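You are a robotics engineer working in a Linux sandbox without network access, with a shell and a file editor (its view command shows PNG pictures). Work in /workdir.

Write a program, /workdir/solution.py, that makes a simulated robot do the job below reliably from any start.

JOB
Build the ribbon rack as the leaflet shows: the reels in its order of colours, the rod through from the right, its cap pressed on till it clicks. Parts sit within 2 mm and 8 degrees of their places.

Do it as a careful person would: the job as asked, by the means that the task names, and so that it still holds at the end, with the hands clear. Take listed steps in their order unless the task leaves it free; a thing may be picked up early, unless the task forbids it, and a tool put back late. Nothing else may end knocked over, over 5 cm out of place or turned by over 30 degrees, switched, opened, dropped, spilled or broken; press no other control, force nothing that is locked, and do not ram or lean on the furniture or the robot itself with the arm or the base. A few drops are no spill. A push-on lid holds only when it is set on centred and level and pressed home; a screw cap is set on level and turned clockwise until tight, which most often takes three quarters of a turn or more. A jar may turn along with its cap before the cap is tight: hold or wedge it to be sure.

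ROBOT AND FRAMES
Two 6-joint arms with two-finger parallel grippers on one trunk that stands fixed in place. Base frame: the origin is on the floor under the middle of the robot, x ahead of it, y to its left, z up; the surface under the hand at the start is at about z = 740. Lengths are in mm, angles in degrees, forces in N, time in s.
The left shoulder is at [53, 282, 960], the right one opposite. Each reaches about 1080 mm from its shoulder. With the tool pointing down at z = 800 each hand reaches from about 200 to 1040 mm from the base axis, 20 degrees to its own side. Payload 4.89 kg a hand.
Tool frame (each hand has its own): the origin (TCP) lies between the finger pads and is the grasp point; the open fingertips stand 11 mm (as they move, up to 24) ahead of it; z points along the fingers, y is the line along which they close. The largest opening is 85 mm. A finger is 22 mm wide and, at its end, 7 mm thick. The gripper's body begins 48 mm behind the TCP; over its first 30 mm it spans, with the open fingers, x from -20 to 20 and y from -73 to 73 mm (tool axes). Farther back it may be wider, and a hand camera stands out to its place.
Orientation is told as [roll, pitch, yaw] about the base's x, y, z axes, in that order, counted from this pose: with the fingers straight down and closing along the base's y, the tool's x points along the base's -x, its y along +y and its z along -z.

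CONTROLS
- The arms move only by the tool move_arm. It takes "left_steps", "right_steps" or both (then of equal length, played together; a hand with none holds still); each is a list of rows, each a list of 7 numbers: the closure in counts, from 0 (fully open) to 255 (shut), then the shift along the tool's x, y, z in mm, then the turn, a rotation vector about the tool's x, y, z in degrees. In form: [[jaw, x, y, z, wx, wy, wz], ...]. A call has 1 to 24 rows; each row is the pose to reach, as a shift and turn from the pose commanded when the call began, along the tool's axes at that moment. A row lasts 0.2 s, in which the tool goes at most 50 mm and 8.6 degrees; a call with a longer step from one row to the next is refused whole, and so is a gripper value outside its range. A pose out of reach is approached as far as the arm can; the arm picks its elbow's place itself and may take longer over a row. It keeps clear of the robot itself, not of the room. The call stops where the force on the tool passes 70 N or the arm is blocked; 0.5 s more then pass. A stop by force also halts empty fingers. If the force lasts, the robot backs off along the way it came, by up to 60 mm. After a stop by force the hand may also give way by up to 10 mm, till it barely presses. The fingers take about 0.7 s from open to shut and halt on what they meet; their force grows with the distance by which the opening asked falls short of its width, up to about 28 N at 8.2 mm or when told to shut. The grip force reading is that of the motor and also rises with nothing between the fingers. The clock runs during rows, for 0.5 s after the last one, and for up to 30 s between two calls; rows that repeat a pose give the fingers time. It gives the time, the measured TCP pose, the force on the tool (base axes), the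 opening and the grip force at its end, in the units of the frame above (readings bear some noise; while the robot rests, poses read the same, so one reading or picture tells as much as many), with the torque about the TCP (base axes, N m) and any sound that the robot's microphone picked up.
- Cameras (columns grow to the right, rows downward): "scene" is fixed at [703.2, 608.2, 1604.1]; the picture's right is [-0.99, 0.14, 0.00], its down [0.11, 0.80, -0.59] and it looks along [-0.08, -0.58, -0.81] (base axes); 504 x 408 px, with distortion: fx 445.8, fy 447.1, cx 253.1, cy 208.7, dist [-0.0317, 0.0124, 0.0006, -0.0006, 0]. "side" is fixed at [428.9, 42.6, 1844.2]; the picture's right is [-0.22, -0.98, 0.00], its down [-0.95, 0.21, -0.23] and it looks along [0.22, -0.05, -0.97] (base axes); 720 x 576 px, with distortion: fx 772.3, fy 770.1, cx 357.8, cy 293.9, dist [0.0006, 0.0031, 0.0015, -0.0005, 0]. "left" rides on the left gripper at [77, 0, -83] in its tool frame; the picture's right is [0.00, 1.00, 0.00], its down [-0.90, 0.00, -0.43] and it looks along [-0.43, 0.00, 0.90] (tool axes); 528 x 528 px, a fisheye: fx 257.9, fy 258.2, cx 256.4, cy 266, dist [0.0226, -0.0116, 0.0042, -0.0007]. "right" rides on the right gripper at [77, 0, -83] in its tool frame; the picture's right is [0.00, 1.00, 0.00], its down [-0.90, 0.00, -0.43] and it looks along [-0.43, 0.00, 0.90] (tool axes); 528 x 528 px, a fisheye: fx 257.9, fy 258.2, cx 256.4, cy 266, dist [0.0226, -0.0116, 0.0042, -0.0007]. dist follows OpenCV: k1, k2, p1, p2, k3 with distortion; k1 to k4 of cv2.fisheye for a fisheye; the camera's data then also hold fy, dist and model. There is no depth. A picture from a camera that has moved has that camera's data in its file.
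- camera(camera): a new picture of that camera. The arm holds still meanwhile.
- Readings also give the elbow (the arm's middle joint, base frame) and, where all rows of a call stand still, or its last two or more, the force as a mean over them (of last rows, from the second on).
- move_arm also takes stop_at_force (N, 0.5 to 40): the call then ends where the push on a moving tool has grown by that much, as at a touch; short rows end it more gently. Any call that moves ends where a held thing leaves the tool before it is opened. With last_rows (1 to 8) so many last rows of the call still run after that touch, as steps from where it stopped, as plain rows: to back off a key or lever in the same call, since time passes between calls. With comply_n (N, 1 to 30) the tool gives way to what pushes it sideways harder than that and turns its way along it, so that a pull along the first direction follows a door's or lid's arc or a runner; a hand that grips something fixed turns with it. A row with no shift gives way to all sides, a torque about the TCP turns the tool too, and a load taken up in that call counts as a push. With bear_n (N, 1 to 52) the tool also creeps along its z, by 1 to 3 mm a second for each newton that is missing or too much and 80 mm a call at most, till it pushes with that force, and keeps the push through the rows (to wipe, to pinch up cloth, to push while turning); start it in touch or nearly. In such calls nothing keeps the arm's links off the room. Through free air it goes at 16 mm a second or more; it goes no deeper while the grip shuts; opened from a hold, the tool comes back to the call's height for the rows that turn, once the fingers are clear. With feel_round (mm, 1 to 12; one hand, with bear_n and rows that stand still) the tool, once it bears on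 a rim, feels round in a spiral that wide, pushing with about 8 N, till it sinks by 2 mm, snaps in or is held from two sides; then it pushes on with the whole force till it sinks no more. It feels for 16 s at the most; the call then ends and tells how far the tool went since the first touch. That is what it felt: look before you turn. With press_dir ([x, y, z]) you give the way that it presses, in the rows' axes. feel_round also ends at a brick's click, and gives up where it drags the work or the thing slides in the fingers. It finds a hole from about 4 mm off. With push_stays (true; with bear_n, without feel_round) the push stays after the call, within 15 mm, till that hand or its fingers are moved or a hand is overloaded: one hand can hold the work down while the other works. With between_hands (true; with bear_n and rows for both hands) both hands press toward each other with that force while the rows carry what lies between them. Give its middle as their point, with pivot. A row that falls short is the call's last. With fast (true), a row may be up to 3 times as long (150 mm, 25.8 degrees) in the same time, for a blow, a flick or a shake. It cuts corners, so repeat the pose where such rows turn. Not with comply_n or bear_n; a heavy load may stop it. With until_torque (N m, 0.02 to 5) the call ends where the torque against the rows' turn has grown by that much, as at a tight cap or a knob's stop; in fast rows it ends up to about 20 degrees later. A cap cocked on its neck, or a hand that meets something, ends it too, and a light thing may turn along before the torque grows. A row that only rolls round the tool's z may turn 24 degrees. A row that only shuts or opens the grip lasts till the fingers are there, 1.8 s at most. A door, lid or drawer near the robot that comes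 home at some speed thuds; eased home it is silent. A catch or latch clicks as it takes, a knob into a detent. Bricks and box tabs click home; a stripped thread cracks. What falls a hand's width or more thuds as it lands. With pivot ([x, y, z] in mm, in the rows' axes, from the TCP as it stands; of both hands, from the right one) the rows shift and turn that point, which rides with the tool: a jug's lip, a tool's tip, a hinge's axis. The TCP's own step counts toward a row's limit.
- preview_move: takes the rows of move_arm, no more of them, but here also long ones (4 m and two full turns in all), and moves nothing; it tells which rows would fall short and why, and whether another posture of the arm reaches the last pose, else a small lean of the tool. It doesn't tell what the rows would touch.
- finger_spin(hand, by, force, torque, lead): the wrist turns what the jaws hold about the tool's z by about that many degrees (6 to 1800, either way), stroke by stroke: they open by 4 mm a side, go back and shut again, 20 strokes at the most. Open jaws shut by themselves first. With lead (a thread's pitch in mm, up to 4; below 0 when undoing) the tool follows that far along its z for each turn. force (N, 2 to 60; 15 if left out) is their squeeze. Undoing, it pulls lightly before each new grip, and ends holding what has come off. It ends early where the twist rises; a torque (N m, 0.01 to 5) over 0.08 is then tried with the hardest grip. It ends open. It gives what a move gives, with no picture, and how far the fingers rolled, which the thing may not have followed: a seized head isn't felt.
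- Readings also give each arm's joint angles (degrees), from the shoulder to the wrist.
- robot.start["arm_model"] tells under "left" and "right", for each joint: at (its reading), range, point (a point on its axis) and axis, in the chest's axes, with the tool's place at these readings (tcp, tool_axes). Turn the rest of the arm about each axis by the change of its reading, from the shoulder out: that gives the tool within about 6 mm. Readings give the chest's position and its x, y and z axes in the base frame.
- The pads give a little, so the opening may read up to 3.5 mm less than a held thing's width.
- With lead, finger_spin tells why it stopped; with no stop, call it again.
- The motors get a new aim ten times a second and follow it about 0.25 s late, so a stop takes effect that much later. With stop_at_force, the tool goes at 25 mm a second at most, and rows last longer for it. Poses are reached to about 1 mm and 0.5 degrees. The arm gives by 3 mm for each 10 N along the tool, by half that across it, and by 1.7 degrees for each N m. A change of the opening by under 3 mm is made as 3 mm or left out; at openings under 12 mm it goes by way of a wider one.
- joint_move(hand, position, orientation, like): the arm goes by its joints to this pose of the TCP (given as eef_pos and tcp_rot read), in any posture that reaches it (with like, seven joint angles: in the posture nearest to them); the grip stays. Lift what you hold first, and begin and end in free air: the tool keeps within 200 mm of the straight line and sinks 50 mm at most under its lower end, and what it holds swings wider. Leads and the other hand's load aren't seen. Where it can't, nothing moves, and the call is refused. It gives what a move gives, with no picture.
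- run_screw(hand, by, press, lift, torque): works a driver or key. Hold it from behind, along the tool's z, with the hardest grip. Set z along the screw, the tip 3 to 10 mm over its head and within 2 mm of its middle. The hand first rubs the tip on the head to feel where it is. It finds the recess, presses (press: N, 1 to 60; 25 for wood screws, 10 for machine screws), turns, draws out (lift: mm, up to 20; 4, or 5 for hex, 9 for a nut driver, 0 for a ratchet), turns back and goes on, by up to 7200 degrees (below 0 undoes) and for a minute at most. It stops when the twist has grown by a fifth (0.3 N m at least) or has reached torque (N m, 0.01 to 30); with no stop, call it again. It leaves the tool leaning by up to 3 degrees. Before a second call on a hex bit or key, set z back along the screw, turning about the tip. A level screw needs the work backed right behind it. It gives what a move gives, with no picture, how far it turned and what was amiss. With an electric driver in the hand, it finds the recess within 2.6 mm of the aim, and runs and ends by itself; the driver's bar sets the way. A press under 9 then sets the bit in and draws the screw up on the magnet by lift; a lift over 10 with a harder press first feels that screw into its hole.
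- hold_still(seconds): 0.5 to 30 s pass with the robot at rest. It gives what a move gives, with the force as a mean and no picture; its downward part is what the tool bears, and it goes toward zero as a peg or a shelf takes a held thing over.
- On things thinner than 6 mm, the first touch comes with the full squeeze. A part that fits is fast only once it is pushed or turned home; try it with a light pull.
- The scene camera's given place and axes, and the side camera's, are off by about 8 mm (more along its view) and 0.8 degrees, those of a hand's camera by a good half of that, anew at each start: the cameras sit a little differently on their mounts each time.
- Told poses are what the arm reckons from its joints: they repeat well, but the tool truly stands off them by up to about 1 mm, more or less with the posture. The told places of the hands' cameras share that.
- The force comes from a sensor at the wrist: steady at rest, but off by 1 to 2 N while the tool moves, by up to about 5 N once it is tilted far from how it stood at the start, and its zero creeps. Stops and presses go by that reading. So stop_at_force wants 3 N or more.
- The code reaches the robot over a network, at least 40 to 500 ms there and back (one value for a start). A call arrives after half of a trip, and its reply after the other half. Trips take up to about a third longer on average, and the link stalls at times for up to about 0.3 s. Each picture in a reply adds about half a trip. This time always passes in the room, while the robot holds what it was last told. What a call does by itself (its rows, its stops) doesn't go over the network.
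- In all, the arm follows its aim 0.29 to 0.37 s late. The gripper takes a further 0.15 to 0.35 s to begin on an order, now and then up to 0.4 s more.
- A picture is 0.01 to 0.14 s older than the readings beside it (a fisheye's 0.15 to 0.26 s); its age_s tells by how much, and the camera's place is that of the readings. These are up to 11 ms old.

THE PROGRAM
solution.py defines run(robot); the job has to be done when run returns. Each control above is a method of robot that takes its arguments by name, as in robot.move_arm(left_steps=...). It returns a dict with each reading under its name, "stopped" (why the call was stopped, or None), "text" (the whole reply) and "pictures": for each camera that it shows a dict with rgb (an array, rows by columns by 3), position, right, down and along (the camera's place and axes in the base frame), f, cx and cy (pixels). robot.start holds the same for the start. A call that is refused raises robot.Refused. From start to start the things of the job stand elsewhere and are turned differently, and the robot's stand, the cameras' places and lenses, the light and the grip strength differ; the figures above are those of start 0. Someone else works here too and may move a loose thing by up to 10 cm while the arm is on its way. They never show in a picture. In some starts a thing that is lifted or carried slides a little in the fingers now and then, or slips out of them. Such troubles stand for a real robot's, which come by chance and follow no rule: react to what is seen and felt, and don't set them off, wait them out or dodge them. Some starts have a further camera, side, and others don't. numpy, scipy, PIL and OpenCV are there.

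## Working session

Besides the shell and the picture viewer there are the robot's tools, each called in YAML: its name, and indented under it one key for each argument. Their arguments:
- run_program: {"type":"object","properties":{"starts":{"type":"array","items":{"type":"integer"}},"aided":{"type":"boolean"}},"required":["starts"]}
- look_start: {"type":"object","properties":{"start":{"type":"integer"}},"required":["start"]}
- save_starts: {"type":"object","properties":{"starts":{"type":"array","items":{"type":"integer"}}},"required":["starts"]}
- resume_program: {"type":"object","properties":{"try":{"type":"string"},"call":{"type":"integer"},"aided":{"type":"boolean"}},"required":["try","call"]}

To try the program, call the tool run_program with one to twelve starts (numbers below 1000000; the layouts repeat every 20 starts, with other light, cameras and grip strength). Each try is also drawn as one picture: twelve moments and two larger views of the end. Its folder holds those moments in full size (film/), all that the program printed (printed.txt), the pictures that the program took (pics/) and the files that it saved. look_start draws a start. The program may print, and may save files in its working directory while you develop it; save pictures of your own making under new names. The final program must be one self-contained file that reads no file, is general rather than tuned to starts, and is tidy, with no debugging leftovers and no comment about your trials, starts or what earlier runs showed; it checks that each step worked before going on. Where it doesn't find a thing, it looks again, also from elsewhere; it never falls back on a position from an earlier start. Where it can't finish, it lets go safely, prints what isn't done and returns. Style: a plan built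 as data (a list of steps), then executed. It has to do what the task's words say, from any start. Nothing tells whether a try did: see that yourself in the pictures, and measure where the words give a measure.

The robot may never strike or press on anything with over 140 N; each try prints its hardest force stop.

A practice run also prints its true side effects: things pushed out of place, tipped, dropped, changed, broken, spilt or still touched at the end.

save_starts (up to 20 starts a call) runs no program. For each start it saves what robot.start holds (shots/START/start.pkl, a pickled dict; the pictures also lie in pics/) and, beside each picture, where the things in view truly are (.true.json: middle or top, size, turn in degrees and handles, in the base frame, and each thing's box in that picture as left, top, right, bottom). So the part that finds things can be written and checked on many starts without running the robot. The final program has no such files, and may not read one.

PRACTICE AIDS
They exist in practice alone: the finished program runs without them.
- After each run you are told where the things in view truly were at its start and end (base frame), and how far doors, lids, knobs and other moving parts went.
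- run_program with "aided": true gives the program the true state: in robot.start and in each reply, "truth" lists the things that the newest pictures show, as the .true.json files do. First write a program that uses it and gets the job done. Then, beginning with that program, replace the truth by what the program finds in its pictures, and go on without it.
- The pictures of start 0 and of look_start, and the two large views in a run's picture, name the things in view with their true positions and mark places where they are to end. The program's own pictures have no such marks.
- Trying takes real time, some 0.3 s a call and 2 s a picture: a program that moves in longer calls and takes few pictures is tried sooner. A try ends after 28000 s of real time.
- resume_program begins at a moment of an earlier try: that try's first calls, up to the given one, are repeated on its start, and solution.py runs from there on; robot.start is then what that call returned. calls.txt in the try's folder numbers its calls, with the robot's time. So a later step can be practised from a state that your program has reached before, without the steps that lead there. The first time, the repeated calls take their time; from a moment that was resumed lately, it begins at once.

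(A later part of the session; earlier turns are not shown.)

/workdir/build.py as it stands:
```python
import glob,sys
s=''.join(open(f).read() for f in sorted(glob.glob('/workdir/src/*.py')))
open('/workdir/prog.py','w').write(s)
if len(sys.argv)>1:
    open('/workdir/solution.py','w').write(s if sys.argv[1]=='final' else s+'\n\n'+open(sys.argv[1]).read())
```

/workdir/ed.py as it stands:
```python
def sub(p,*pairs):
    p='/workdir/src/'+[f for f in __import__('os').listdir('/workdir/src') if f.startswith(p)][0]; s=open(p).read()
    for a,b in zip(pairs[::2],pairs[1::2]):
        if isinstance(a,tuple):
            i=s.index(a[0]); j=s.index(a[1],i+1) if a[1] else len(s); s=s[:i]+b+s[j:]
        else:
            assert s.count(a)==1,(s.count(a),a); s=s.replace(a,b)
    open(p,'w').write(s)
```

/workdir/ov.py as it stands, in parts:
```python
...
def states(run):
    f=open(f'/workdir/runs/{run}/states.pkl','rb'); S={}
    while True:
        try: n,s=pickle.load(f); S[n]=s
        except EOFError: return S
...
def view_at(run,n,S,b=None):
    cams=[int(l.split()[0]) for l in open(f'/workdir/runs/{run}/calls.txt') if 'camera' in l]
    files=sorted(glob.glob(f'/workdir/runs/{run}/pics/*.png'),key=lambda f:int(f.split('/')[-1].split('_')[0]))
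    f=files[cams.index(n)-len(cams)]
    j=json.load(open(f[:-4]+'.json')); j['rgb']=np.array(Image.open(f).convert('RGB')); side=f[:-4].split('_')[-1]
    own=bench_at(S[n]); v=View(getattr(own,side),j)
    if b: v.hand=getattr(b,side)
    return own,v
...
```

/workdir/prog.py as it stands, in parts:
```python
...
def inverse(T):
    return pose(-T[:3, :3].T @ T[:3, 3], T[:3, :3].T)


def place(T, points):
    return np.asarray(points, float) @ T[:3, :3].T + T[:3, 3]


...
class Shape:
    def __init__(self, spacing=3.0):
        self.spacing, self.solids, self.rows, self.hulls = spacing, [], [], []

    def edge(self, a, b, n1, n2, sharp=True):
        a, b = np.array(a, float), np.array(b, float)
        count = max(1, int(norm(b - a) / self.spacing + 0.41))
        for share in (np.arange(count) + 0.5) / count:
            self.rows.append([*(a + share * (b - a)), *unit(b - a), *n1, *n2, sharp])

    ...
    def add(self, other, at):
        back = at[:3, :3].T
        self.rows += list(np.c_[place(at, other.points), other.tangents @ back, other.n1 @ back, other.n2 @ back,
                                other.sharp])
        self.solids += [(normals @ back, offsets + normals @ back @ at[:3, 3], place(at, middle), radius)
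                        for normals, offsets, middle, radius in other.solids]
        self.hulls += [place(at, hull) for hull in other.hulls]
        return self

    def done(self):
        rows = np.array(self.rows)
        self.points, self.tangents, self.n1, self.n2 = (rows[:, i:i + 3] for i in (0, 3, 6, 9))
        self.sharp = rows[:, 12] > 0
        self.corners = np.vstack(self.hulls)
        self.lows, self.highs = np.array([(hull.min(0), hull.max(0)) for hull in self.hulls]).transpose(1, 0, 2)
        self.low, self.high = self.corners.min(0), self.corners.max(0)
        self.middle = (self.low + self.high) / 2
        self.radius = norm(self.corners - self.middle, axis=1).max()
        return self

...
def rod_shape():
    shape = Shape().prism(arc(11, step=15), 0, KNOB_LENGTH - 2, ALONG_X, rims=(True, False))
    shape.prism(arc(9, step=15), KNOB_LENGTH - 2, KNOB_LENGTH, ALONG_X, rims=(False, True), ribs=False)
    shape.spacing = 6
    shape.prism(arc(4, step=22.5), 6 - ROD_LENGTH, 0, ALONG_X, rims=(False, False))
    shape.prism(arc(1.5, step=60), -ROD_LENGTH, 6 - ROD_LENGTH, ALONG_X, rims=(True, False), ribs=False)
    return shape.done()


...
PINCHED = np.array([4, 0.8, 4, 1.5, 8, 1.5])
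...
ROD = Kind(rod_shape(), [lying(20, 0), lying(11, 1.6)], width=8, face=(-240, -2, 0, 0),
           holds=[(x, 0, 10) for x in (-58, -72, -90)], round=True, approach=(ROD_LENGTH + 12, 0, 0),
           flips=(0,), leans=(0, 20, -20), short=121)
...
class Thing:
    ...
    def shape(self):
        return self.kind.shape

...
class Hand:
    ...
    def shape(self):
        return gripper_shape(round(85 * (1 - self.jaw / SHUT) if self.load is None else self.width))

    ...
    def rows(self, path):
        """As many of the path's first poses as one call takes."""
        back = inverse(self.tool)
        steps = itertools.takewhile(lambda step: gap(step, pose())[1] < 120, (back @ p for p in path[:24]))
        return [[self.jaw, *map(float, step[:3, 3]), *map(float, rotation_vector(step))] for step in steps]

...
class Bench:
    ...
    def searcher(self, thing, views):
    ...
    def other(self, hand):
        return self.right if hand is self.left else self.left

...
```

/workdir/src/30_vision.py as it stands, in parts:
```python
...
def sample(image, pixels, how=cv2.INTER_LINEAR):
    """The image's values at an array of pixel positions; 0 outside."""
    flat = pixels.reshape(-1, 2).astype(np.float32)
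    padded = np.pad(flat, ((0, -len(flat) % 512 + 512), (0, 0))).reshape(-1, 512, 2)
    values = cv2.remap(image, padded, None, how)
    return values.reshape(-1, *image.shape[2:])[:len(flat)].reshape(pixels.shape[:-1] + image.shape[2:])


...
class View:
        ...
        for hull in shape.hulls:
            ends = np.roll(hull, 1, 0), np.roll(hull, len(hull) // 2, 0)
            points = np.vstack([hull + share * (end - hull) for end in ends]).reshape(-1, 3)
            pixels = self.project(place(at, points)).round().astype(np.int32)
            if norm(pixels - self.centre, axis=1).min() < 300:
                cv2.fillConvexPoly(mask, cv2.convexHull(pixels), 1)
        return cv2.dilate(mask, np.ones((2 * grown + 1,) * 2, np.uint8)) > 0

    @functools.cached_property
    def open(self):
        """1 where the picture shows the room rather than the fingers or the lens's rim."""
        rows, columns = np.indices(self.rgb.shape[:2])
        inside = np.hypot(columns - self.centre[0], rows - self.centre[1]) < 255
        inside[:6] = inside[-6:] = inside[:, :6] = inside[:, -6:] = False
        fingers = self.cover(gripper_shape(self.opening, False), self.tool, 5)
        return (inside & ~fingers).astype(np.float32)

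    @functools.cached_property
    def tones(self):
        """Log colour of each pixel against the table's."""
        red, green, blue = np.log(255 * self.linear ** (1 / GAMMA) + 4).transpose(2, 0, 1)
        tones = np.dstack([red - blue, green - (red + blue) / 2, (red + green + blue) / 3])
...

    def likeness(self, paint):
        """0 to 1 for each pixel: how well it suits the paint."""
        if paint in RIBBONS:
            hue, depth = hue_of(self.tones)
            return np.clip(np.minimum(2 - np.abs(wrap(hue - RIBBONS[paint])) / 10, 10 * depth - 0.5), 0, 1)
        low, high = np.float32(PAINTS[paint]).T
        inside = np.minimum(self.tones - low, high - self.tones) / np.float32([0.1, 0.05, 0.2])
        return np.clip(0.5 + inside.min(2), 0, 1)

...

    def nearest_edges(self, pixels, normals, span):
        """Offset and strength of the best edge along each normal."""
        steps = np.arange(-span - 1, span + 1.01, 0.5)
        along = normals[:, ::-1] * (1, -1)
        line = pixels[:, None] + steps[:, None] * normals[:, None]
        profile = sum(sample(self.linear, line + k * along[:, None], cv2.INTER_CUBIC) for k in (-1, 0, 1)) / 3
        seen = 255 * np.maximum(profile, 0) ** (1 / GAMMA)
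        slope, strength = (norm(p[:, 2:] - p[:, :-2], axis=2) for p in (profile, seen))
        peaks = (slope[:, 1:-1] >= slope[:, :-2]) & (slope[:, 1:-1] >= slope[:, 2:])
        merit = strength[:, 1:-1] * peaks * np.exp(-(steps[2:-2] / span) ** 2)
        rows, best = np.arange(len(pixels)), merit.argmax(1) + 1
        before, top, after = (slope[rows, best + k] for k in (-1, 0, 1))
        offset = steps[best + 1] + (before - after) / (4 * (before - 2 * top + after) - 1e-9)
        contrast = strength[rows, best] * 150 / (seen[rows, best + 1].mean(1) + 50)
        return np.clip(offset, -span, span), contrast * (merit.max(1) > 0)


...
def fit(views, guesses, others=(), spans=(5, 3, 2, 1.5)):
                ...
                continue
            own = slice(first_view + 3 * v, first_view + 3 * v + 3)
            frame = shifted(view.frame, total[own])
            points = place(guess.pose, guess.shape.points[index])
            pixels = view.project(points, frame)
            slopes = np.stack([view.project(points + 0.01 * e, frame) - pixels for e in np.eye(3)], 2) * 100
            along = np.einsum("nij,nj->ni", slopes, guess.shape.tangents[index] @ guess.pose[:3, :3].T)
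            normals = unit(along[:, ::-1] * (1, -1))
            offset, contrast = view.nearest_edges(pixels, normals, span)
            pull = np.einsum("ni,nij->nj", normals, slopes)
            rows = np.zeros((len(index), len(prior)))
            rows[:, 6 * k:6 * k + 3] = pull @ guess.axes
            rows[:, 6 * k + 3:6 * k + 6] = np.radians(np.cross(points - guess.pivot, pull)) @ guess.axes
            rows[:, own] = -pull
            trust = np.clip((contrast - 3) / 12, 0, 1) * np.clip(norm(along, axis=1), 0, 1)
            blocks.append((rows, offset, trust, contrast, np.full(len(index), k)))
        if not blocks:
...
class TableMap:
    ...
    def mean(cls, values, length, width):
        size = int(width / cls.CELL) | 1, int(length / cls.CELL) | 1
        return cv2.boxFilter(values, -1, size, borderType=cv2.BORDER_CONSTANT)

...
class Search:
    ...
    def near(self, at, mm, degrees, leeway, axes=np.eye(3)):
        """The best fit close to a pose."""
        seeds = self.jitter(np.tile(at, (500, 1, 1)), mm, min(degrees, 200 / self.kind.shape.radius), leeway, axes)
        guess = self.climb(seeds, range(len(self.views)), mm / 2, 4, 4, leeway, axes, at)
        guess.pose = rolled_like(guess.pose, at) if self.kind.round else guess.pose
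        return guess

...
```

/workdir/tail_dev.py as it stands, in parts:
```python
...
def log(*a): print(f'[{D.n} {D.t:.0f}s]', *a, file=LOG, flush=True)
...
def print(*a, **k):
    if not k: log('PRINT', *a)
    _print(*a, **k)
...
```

View /workdir/v/a.png

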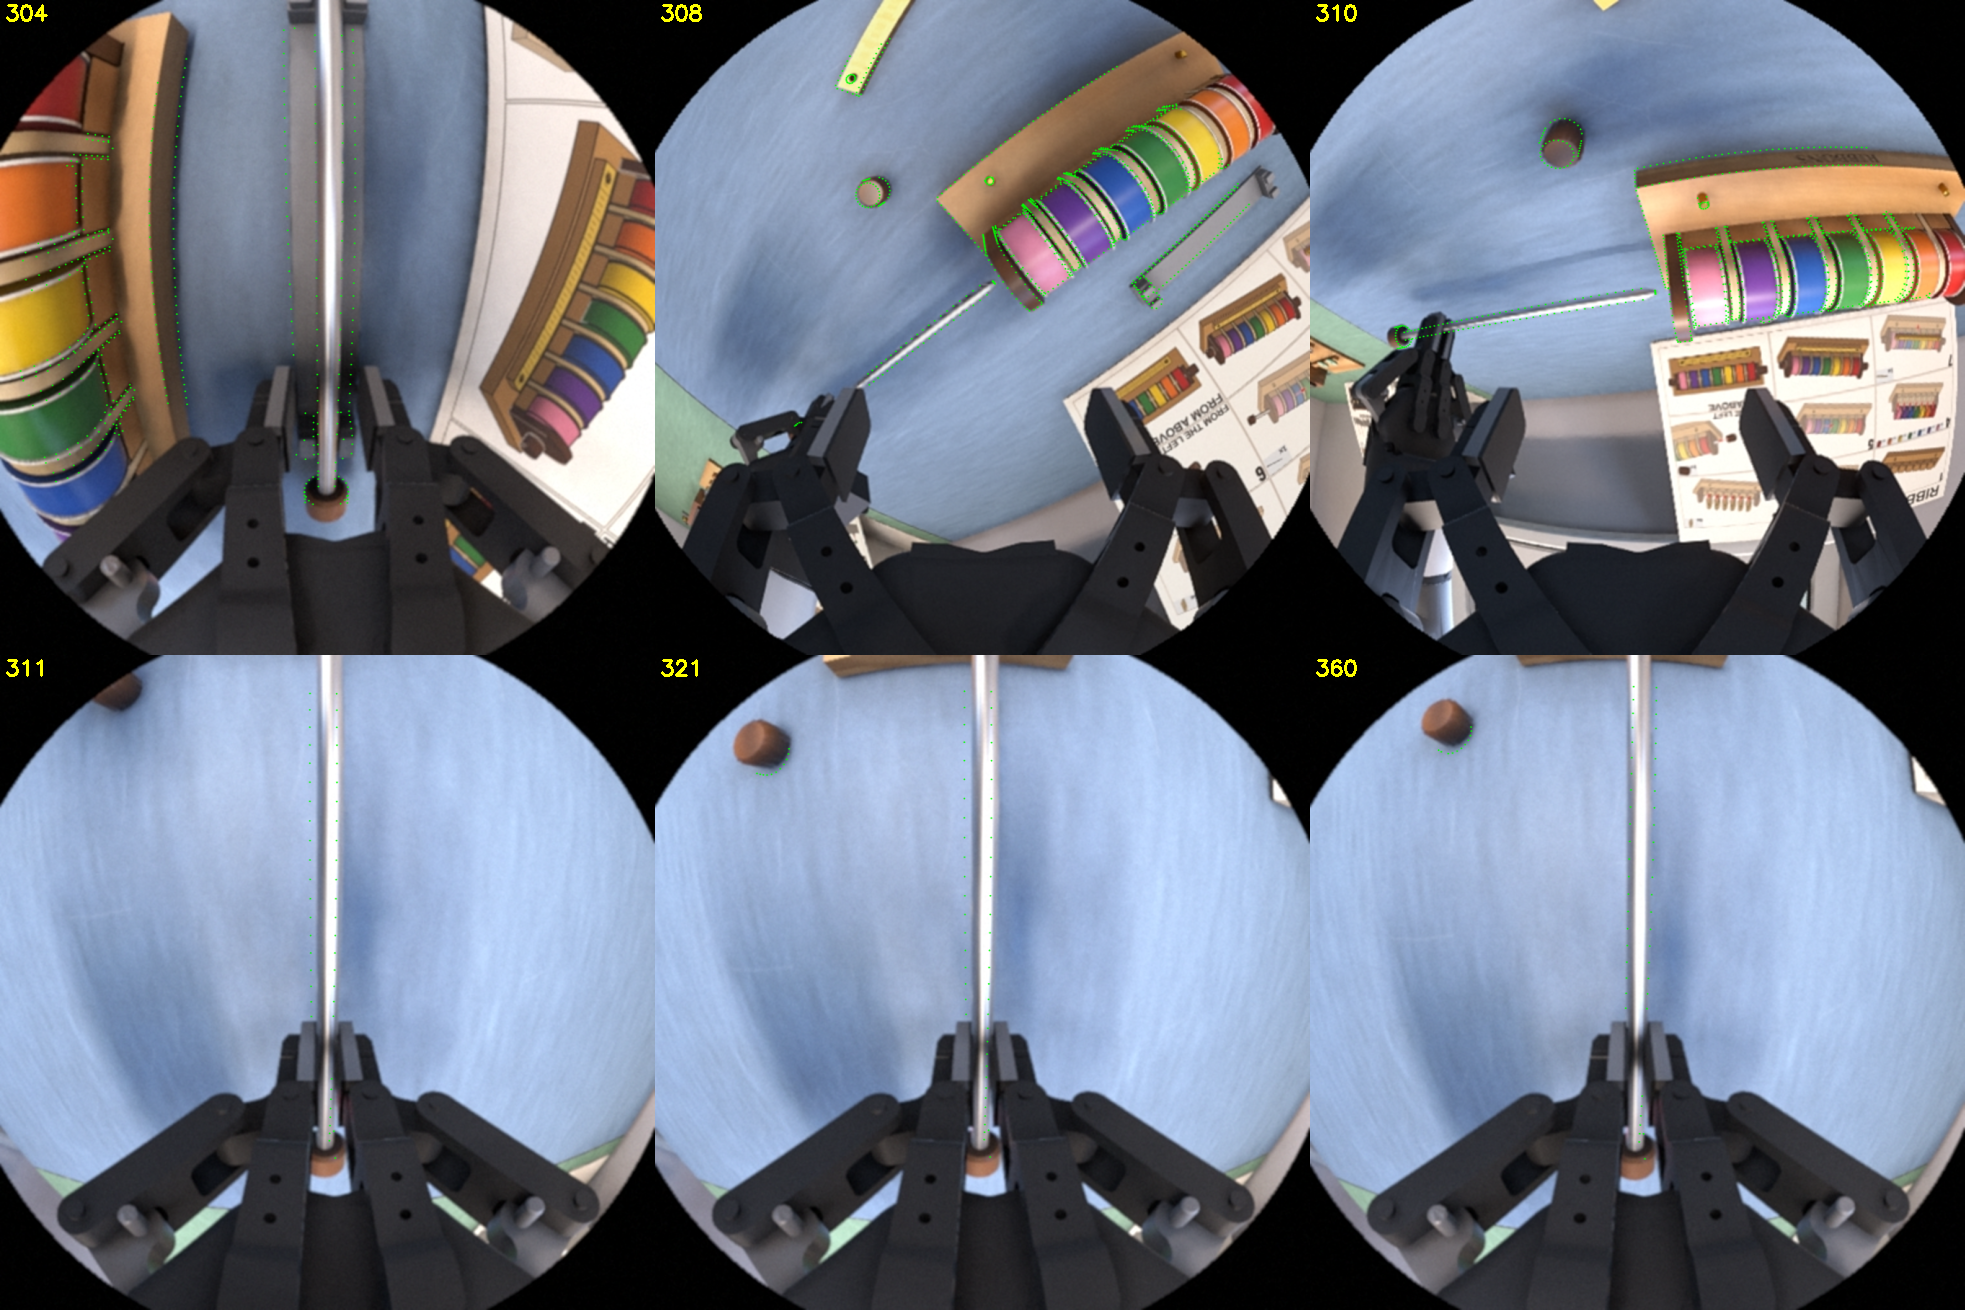

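```bash
cd /workdir && export OMP_NUM_THREADS=1 OPENBLAS_NUM_THREADS=1 && sed -n 62,110p runs/010_start60/log.txt | grep -E "held|!|PRINT|base" | tail -22 | cut -c1-150; cat > t_z.py <<'E'
from ov import *
run='010_start60'; S=states(run); ims=[]
for n,box in ((308,(150,210,310,330)),(310,(60,205,300,300)),(311,(225,0,305,120)),(304,(225,60,305,180))):
    b,v=view_at(run,n,S); L=v.linear; c=np.clip(L-L.mean(2,keepdims=True)+.3,0,1)**(1/2.2)*255
    ims+=[np.vstack([cv2.resize(im[box[1]:box[3],box[0]:box[2],::-1].astype(np.uint8),None,fx=3,fy=3,interpolation=cv2.INTER_CUBIC) for im in (v.rgb,c)])]
    if n==311: print(v.rgb[60,250:283].T)
h=max(i.shape[0] for i in ims); cv2.imwrite('v/a.png',np.hstack([cv2.copyMakeBorder(i,0,h-i.shape[0],0,5,0) for i in ims]))
E
python3 t_z.py
```

```text
[356 868s]   held rod m1.07 q0.60 n137 moved[-0.   0.  -0.5] 0.0deg cpu0.3  w 7.6
[356 868s]   sight base m1.27 q0.74 n1153 moved[ 0.1 -0.1 -0.2] 0.1deg cpu0.8 err[ 0.5  0.6 -0. ]
[359 880s]   ! stopped in row 6 (right hand): the force on the tool changed by as much as  [] ('right', array([ 703.3, -339.7,  806.9]), array([ 0.3, 
[360 880s]   sight base m0.00 q0.00 n0 moved[0. 0. 0.] 0.0deg cpu0.2 err[ 0.5 -3.4 -0. ]
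[361 882s] PRINT rod: the base is not where it was
[365 891s]   held rod m0.92 q0.57 n29 moved[-0.6 -0.  -2.9] 3.3deg cpu0.1  w 7.6
[371 906s]   search base 1 views rests 1.55[714. -24. 741.] 1.55[714. -24. 741.] 1.54[714. -24. 741.]
[371 906s]   find base True err[-0.2  0.   0.4]
[384 952s]   held rod m1.16 q0.66 n149 moved[ 0.2  0.2 -2.6] 0.1deg cpu0.3  w 7.6
[384 952s]   sight base m1.27 q0.73 n1150 moved[ 0.8  0.2 -0.4] 0.2deg cpu0.9 err[0.6 0.3 0. ]
[389 967s]   sight base m0.31 q0.30 n6 moved[4.4 0.  0. ] 0.5deg cpu0.2 err[0.6 0.3 0. ]
[390 971s] PRINT rod: the base is not where it was
[394 980s]   held rod m0.90 q0.53 n25 moved[ 0.6 -0.6 -3.3] 1.5deg cpu0.1  w 7.6
[400 994s]   search base 1 views rests 1.56[714. -24. 740.] 1.56[714. -24. 740.] 1.56[714. -24. 740.]
[400 994s]   find base True err[-0.3  0.2  0.3]
[413 1039s]   held rod m1.10 q0.67 n153 moved[-0.6 -0.5 -1. ] 0.6deg cpu0.3  w 7.6
[413 1039s]   sight base m1.26 q0.73 n1143 moved[ 1.1  0.1 -0.4] 0.2deg cpu0.9 err[ 0.8  0.4 -0.2]
[419 1050s]   held rod m1.14 q0.69 n160 moved[-0.3 -0.2 -0.2] 0.1deg cpu0.3  w 7.6
[419 1050s]   sight base m1.24 q0.71 n1118 moved[-0.   0.  -0.2] 0.1deg cpu0.8 err[ 0.7  0.4 -0.4]
[424 1066s]   sight base m0.67 q0.65 n13 moved[ 4.9 -0.6 -0. ] 0.0deg cpu0.3 err[ 0.7  0.4 -0.4]
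[425 1069s] PRINT rod: the base is not where it was
[430 1080s]   held rod m0.58 q0.37 n19 moved[-0.2 -0.2  0.2] 2.1deg cpu0.1  w 7.6
[[179 180 179 180 173 156 138 126 127 145 168 180 186 202 225 241 248 239 226 230 237 237 227 210 199 184 168 162 162 163 162 164 166]
 [199 200 200 200 192 174 153 139 141 158 181 191 190 200 217 231 239 232 224 230 240 240 226 205 191 180 170 171 177 183 184 183 186]
 [235 235 235 237 228 207 183 167 168 187 212 219 211 210 219 231 239 236 234 244 255 252 236 213 197 187 186 197 211 220 222 223 225]]
```

View /workdir/v/a.png

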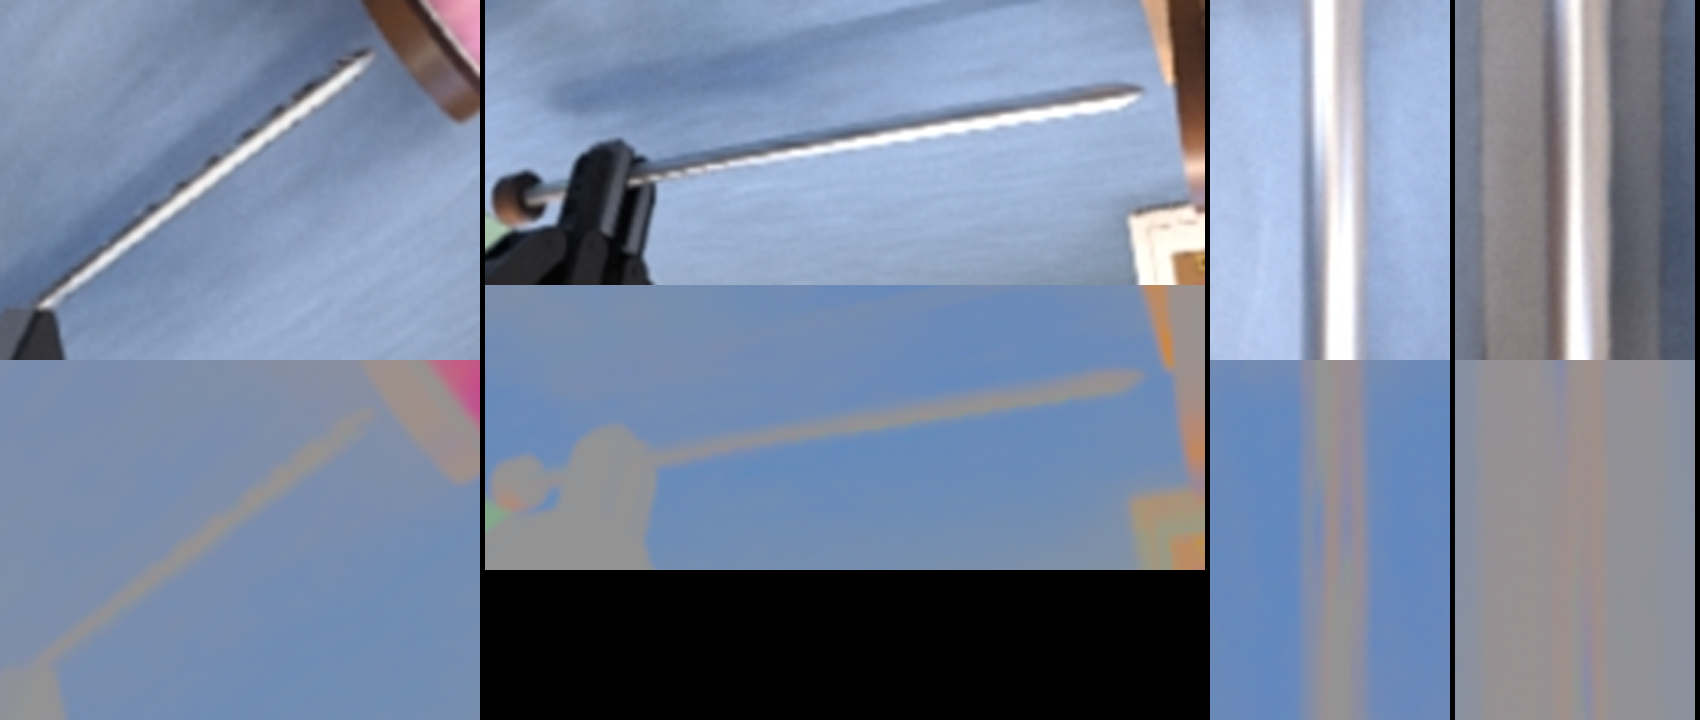

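```bash
cd /workdir && export OMP_NUM_THREADS=1 OPENBLAS_NUM_THREADS=1 && python3 - <<'E'
from ed import sub
sub('10',
"        self.spacing, self.solids, self.rows, self.hulls = spacing, [], [], []\n","        self.spacing, self.solids, self.rows, self.hulls = spacing, [], [], []\n        self.gleaming = False       # whether the edges drawn next are of polished metal\n",
"*n1, *n2, sharp])","*n1, *n2, sharp, self.gleaming])",
"other.sharp])","other.sharp, other.shiny])",
"        self.sharp = rows[:, 12] > 0\n","        self.sharp, self.shiny = rows[:, 12] > 0, rows[:, 13] > 0\n")
sub('20',"    shape.spacing = 6\n","    shape.spacing, shape.gleaming = 6, True\n")
sub('30',
"    def likeness(self, paint):",'''    @functools.cached_property
    def tints(self):
        """The picture without its light and shade, so that highlights leave no edges."""
        return self.linear - self.linear.mean(2, keepdims=True) + np.float32(0.15)

    def likeness(self, paint):''',
"    def nearest_edges(self, pixels, normals, span):","    def nearest_edges(self, pixels, normals, span, shiny):",
"""        profile = sum(sample(self.linear, line + k * along[:, None], cv2.INTER_CUBIC) for k in (-1, 0, 1)) / 3
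""","""        lines = line + np.array([-1, 0, 1])[:, None, None, None] * along[:, None]
        profile = sample(self.linear, lines, cv2.INTER_CUBIC).mean(0)
        if shiny.any():
            profile[shiny] = sample(self.tints, lines[:, shiny], cv2.INTER_CUBIC).mean(0)
""",
"view.nearest_edges(pixels, normals, span)","view.nearest_edges(pixels, normals, span, guess.shape.shiny[index])")
E
python3 build.py; cat > t_z.py <<'E'
from ov import *
run='010_start60'; S=states(run)
cams=[int(l.split()[0]) for l in open(f'runs/{run}/calls.txt') if 'camera' in l]
ns=[int(l.split()[0][1:]) for l in open(f'runs/{run}/log.txt') if 'held rod' in l and int(l.split()[6][1:])>100]
shiny=ROD.shape.shiny.copy()
for n in ns:
    i=cams.index(n); b,_=view_at(run,n,S); V=[view_at(run,k,S,b)[1] for k in cams[i-2:i+1]]
    rod=b.things['rod']; T=b.right.tool; out=[n]
    for name,sh,views in (('lum',0,V),('chr',1,V),('lum2',0,V[:2]),('chr2',1,V[:2])):
        ROD.shape.shiny=shiny*bool(sh)
        g=b.searcher(rod,views).near(rod.pose,4,6,PINCHED,T[:3,:3]); H=inverse(T)@g.pose
        out+=[name,'q%.2f'%g.quality,place(H,(-58,0,0)).round(1),place(H,(-254,0,0))[1:].round(1)]
    print(*out)
E
python3 t_z.py
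```

```text
311 lum q0.64 [-0.1 -1.6 14.7] [-1.2 14.5] chr q0.54 [ 1.4 -1.6 14. ] [-0.3 15. ] lum2 q0.69 [ 1.3 -2.5 13.8] [-2.3 13.3] chr2 q0.59 [ 1.3 -1.6 14.1] [ 0.1 15.4]
317 lum q0.67 [ 0.2 -1.6 14.9] [-1.  14.8] chr q0.52 [ 1.3 -1.6 14.3] [-0.1 15.9] lum2 q0.70 [ 0.4 -2.1 14.3] [-2.1 13.9] chr2 q0.60 [ 1.2 -1.4 14.5] [ 0.6 16.5]
344 lum q0.58 [-2.2 -0.  19.4] [ 4.6 37.7] chr q0.64 [ 0.1  0.5 20.4] [ 1.  36.3] lum2 q0.67 [-2.5  0.5 19.8] [ 5.2 38.2] chr2 q0.62 [-0.3 -0.6 19.2] [ 1.6 36.8]
350 lum q0.60 [-0.3 -0.5 18.5] [ 4.7 37. ] chr q0.65 [ 0.1  0.3 19.2] [ 1.1 35.7] lum2 q0.69 [-0.4 -0.3 18.7] [ 5.6 37.7] chr2 q0.62 [-0.6 -0.7 18.4] [ 1.5 35.9]
356 lum q0.60 [-0.5 -0.3 19.1] [ 4.8 37.4] chr q0.65 [-0.4  0.4 19.5] [ 1.2 36. ] lum2 q0.69 [-1.1  0.1 19.4] [ 5.7 38.1] chr2 q0.64 [-0.6 -0.7 18.9] [ 1.7 36.3]
384 lum q0.65 [ 0.7  0.3 18.9] [ 0.8 30.5] chr q0.66 [ 0.2  0.2 18.8] [ 0.9 31.2] lum2 q0.71 [-0.5 -1.8 17.3] [-1.9 28.6] chr2 q0.59 [ 0.3 -1.2 17.5] [ 1.1 31.4]
413 lum q0.66 [-0.8 -1.6 17. ] [-0.8 29.3] chr q0.48 [-0.  -1.6 16.6] [ 0.3 30.5] lum2 q0.71 [-0.7 -1.9 16.6] [-1.8 28.4] chr2 q0.54 [-0.3 -1.3 16.9] [ 1.3 31.3]
419 lum q0.69 [-1.2 -1.7 17.2] [-1.  29.7] chr q0.53 [-0.2 -2.  16.7] [ 0.2 30.8] lum2 q0.71 [-1.  -2.2 16.6] [-2.2 28.6] chr2 q0.59 [-0.3 -1.7 16.9] [ 0.7 31.3]
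449 lum q0.68 [-1.4  0.2 18.7] [ 1.2 31.6] chr q0.63 [-0.5  0.3 19. ] [ 1.4 32.4] lum2 q0.72 [-0.3 -1.5 17.8] [-1.4 29.9] chr2 q0.57 [-0.5 -0.6 18.3] [ 1.4 32.5]
455 lum q0.74 [-4.6  0.5 18.7] [ 1.1 31.2] chr q0.66 [-3.9  0.4 18.7] [ 1.1 32.2] lum2 q0.68 [-3.9 -0.2 18.1] [-2.2 29. ] chr2 q0.60 [-4.5  0.6 18.7] [ 0.6 31.7]
461 lum q0.59 [-2.7 -0.1 18.6] [ 0.5 31.4] chr q0.65 [-3.6  0.4 18.7] [ 1.2 32.2] lum2 q0.70 [-1.  -1.5 17.7] [-1.6 29.7] chr2 q0.57 [-3.9  0.5 18.7] [ 1. 32.]
```

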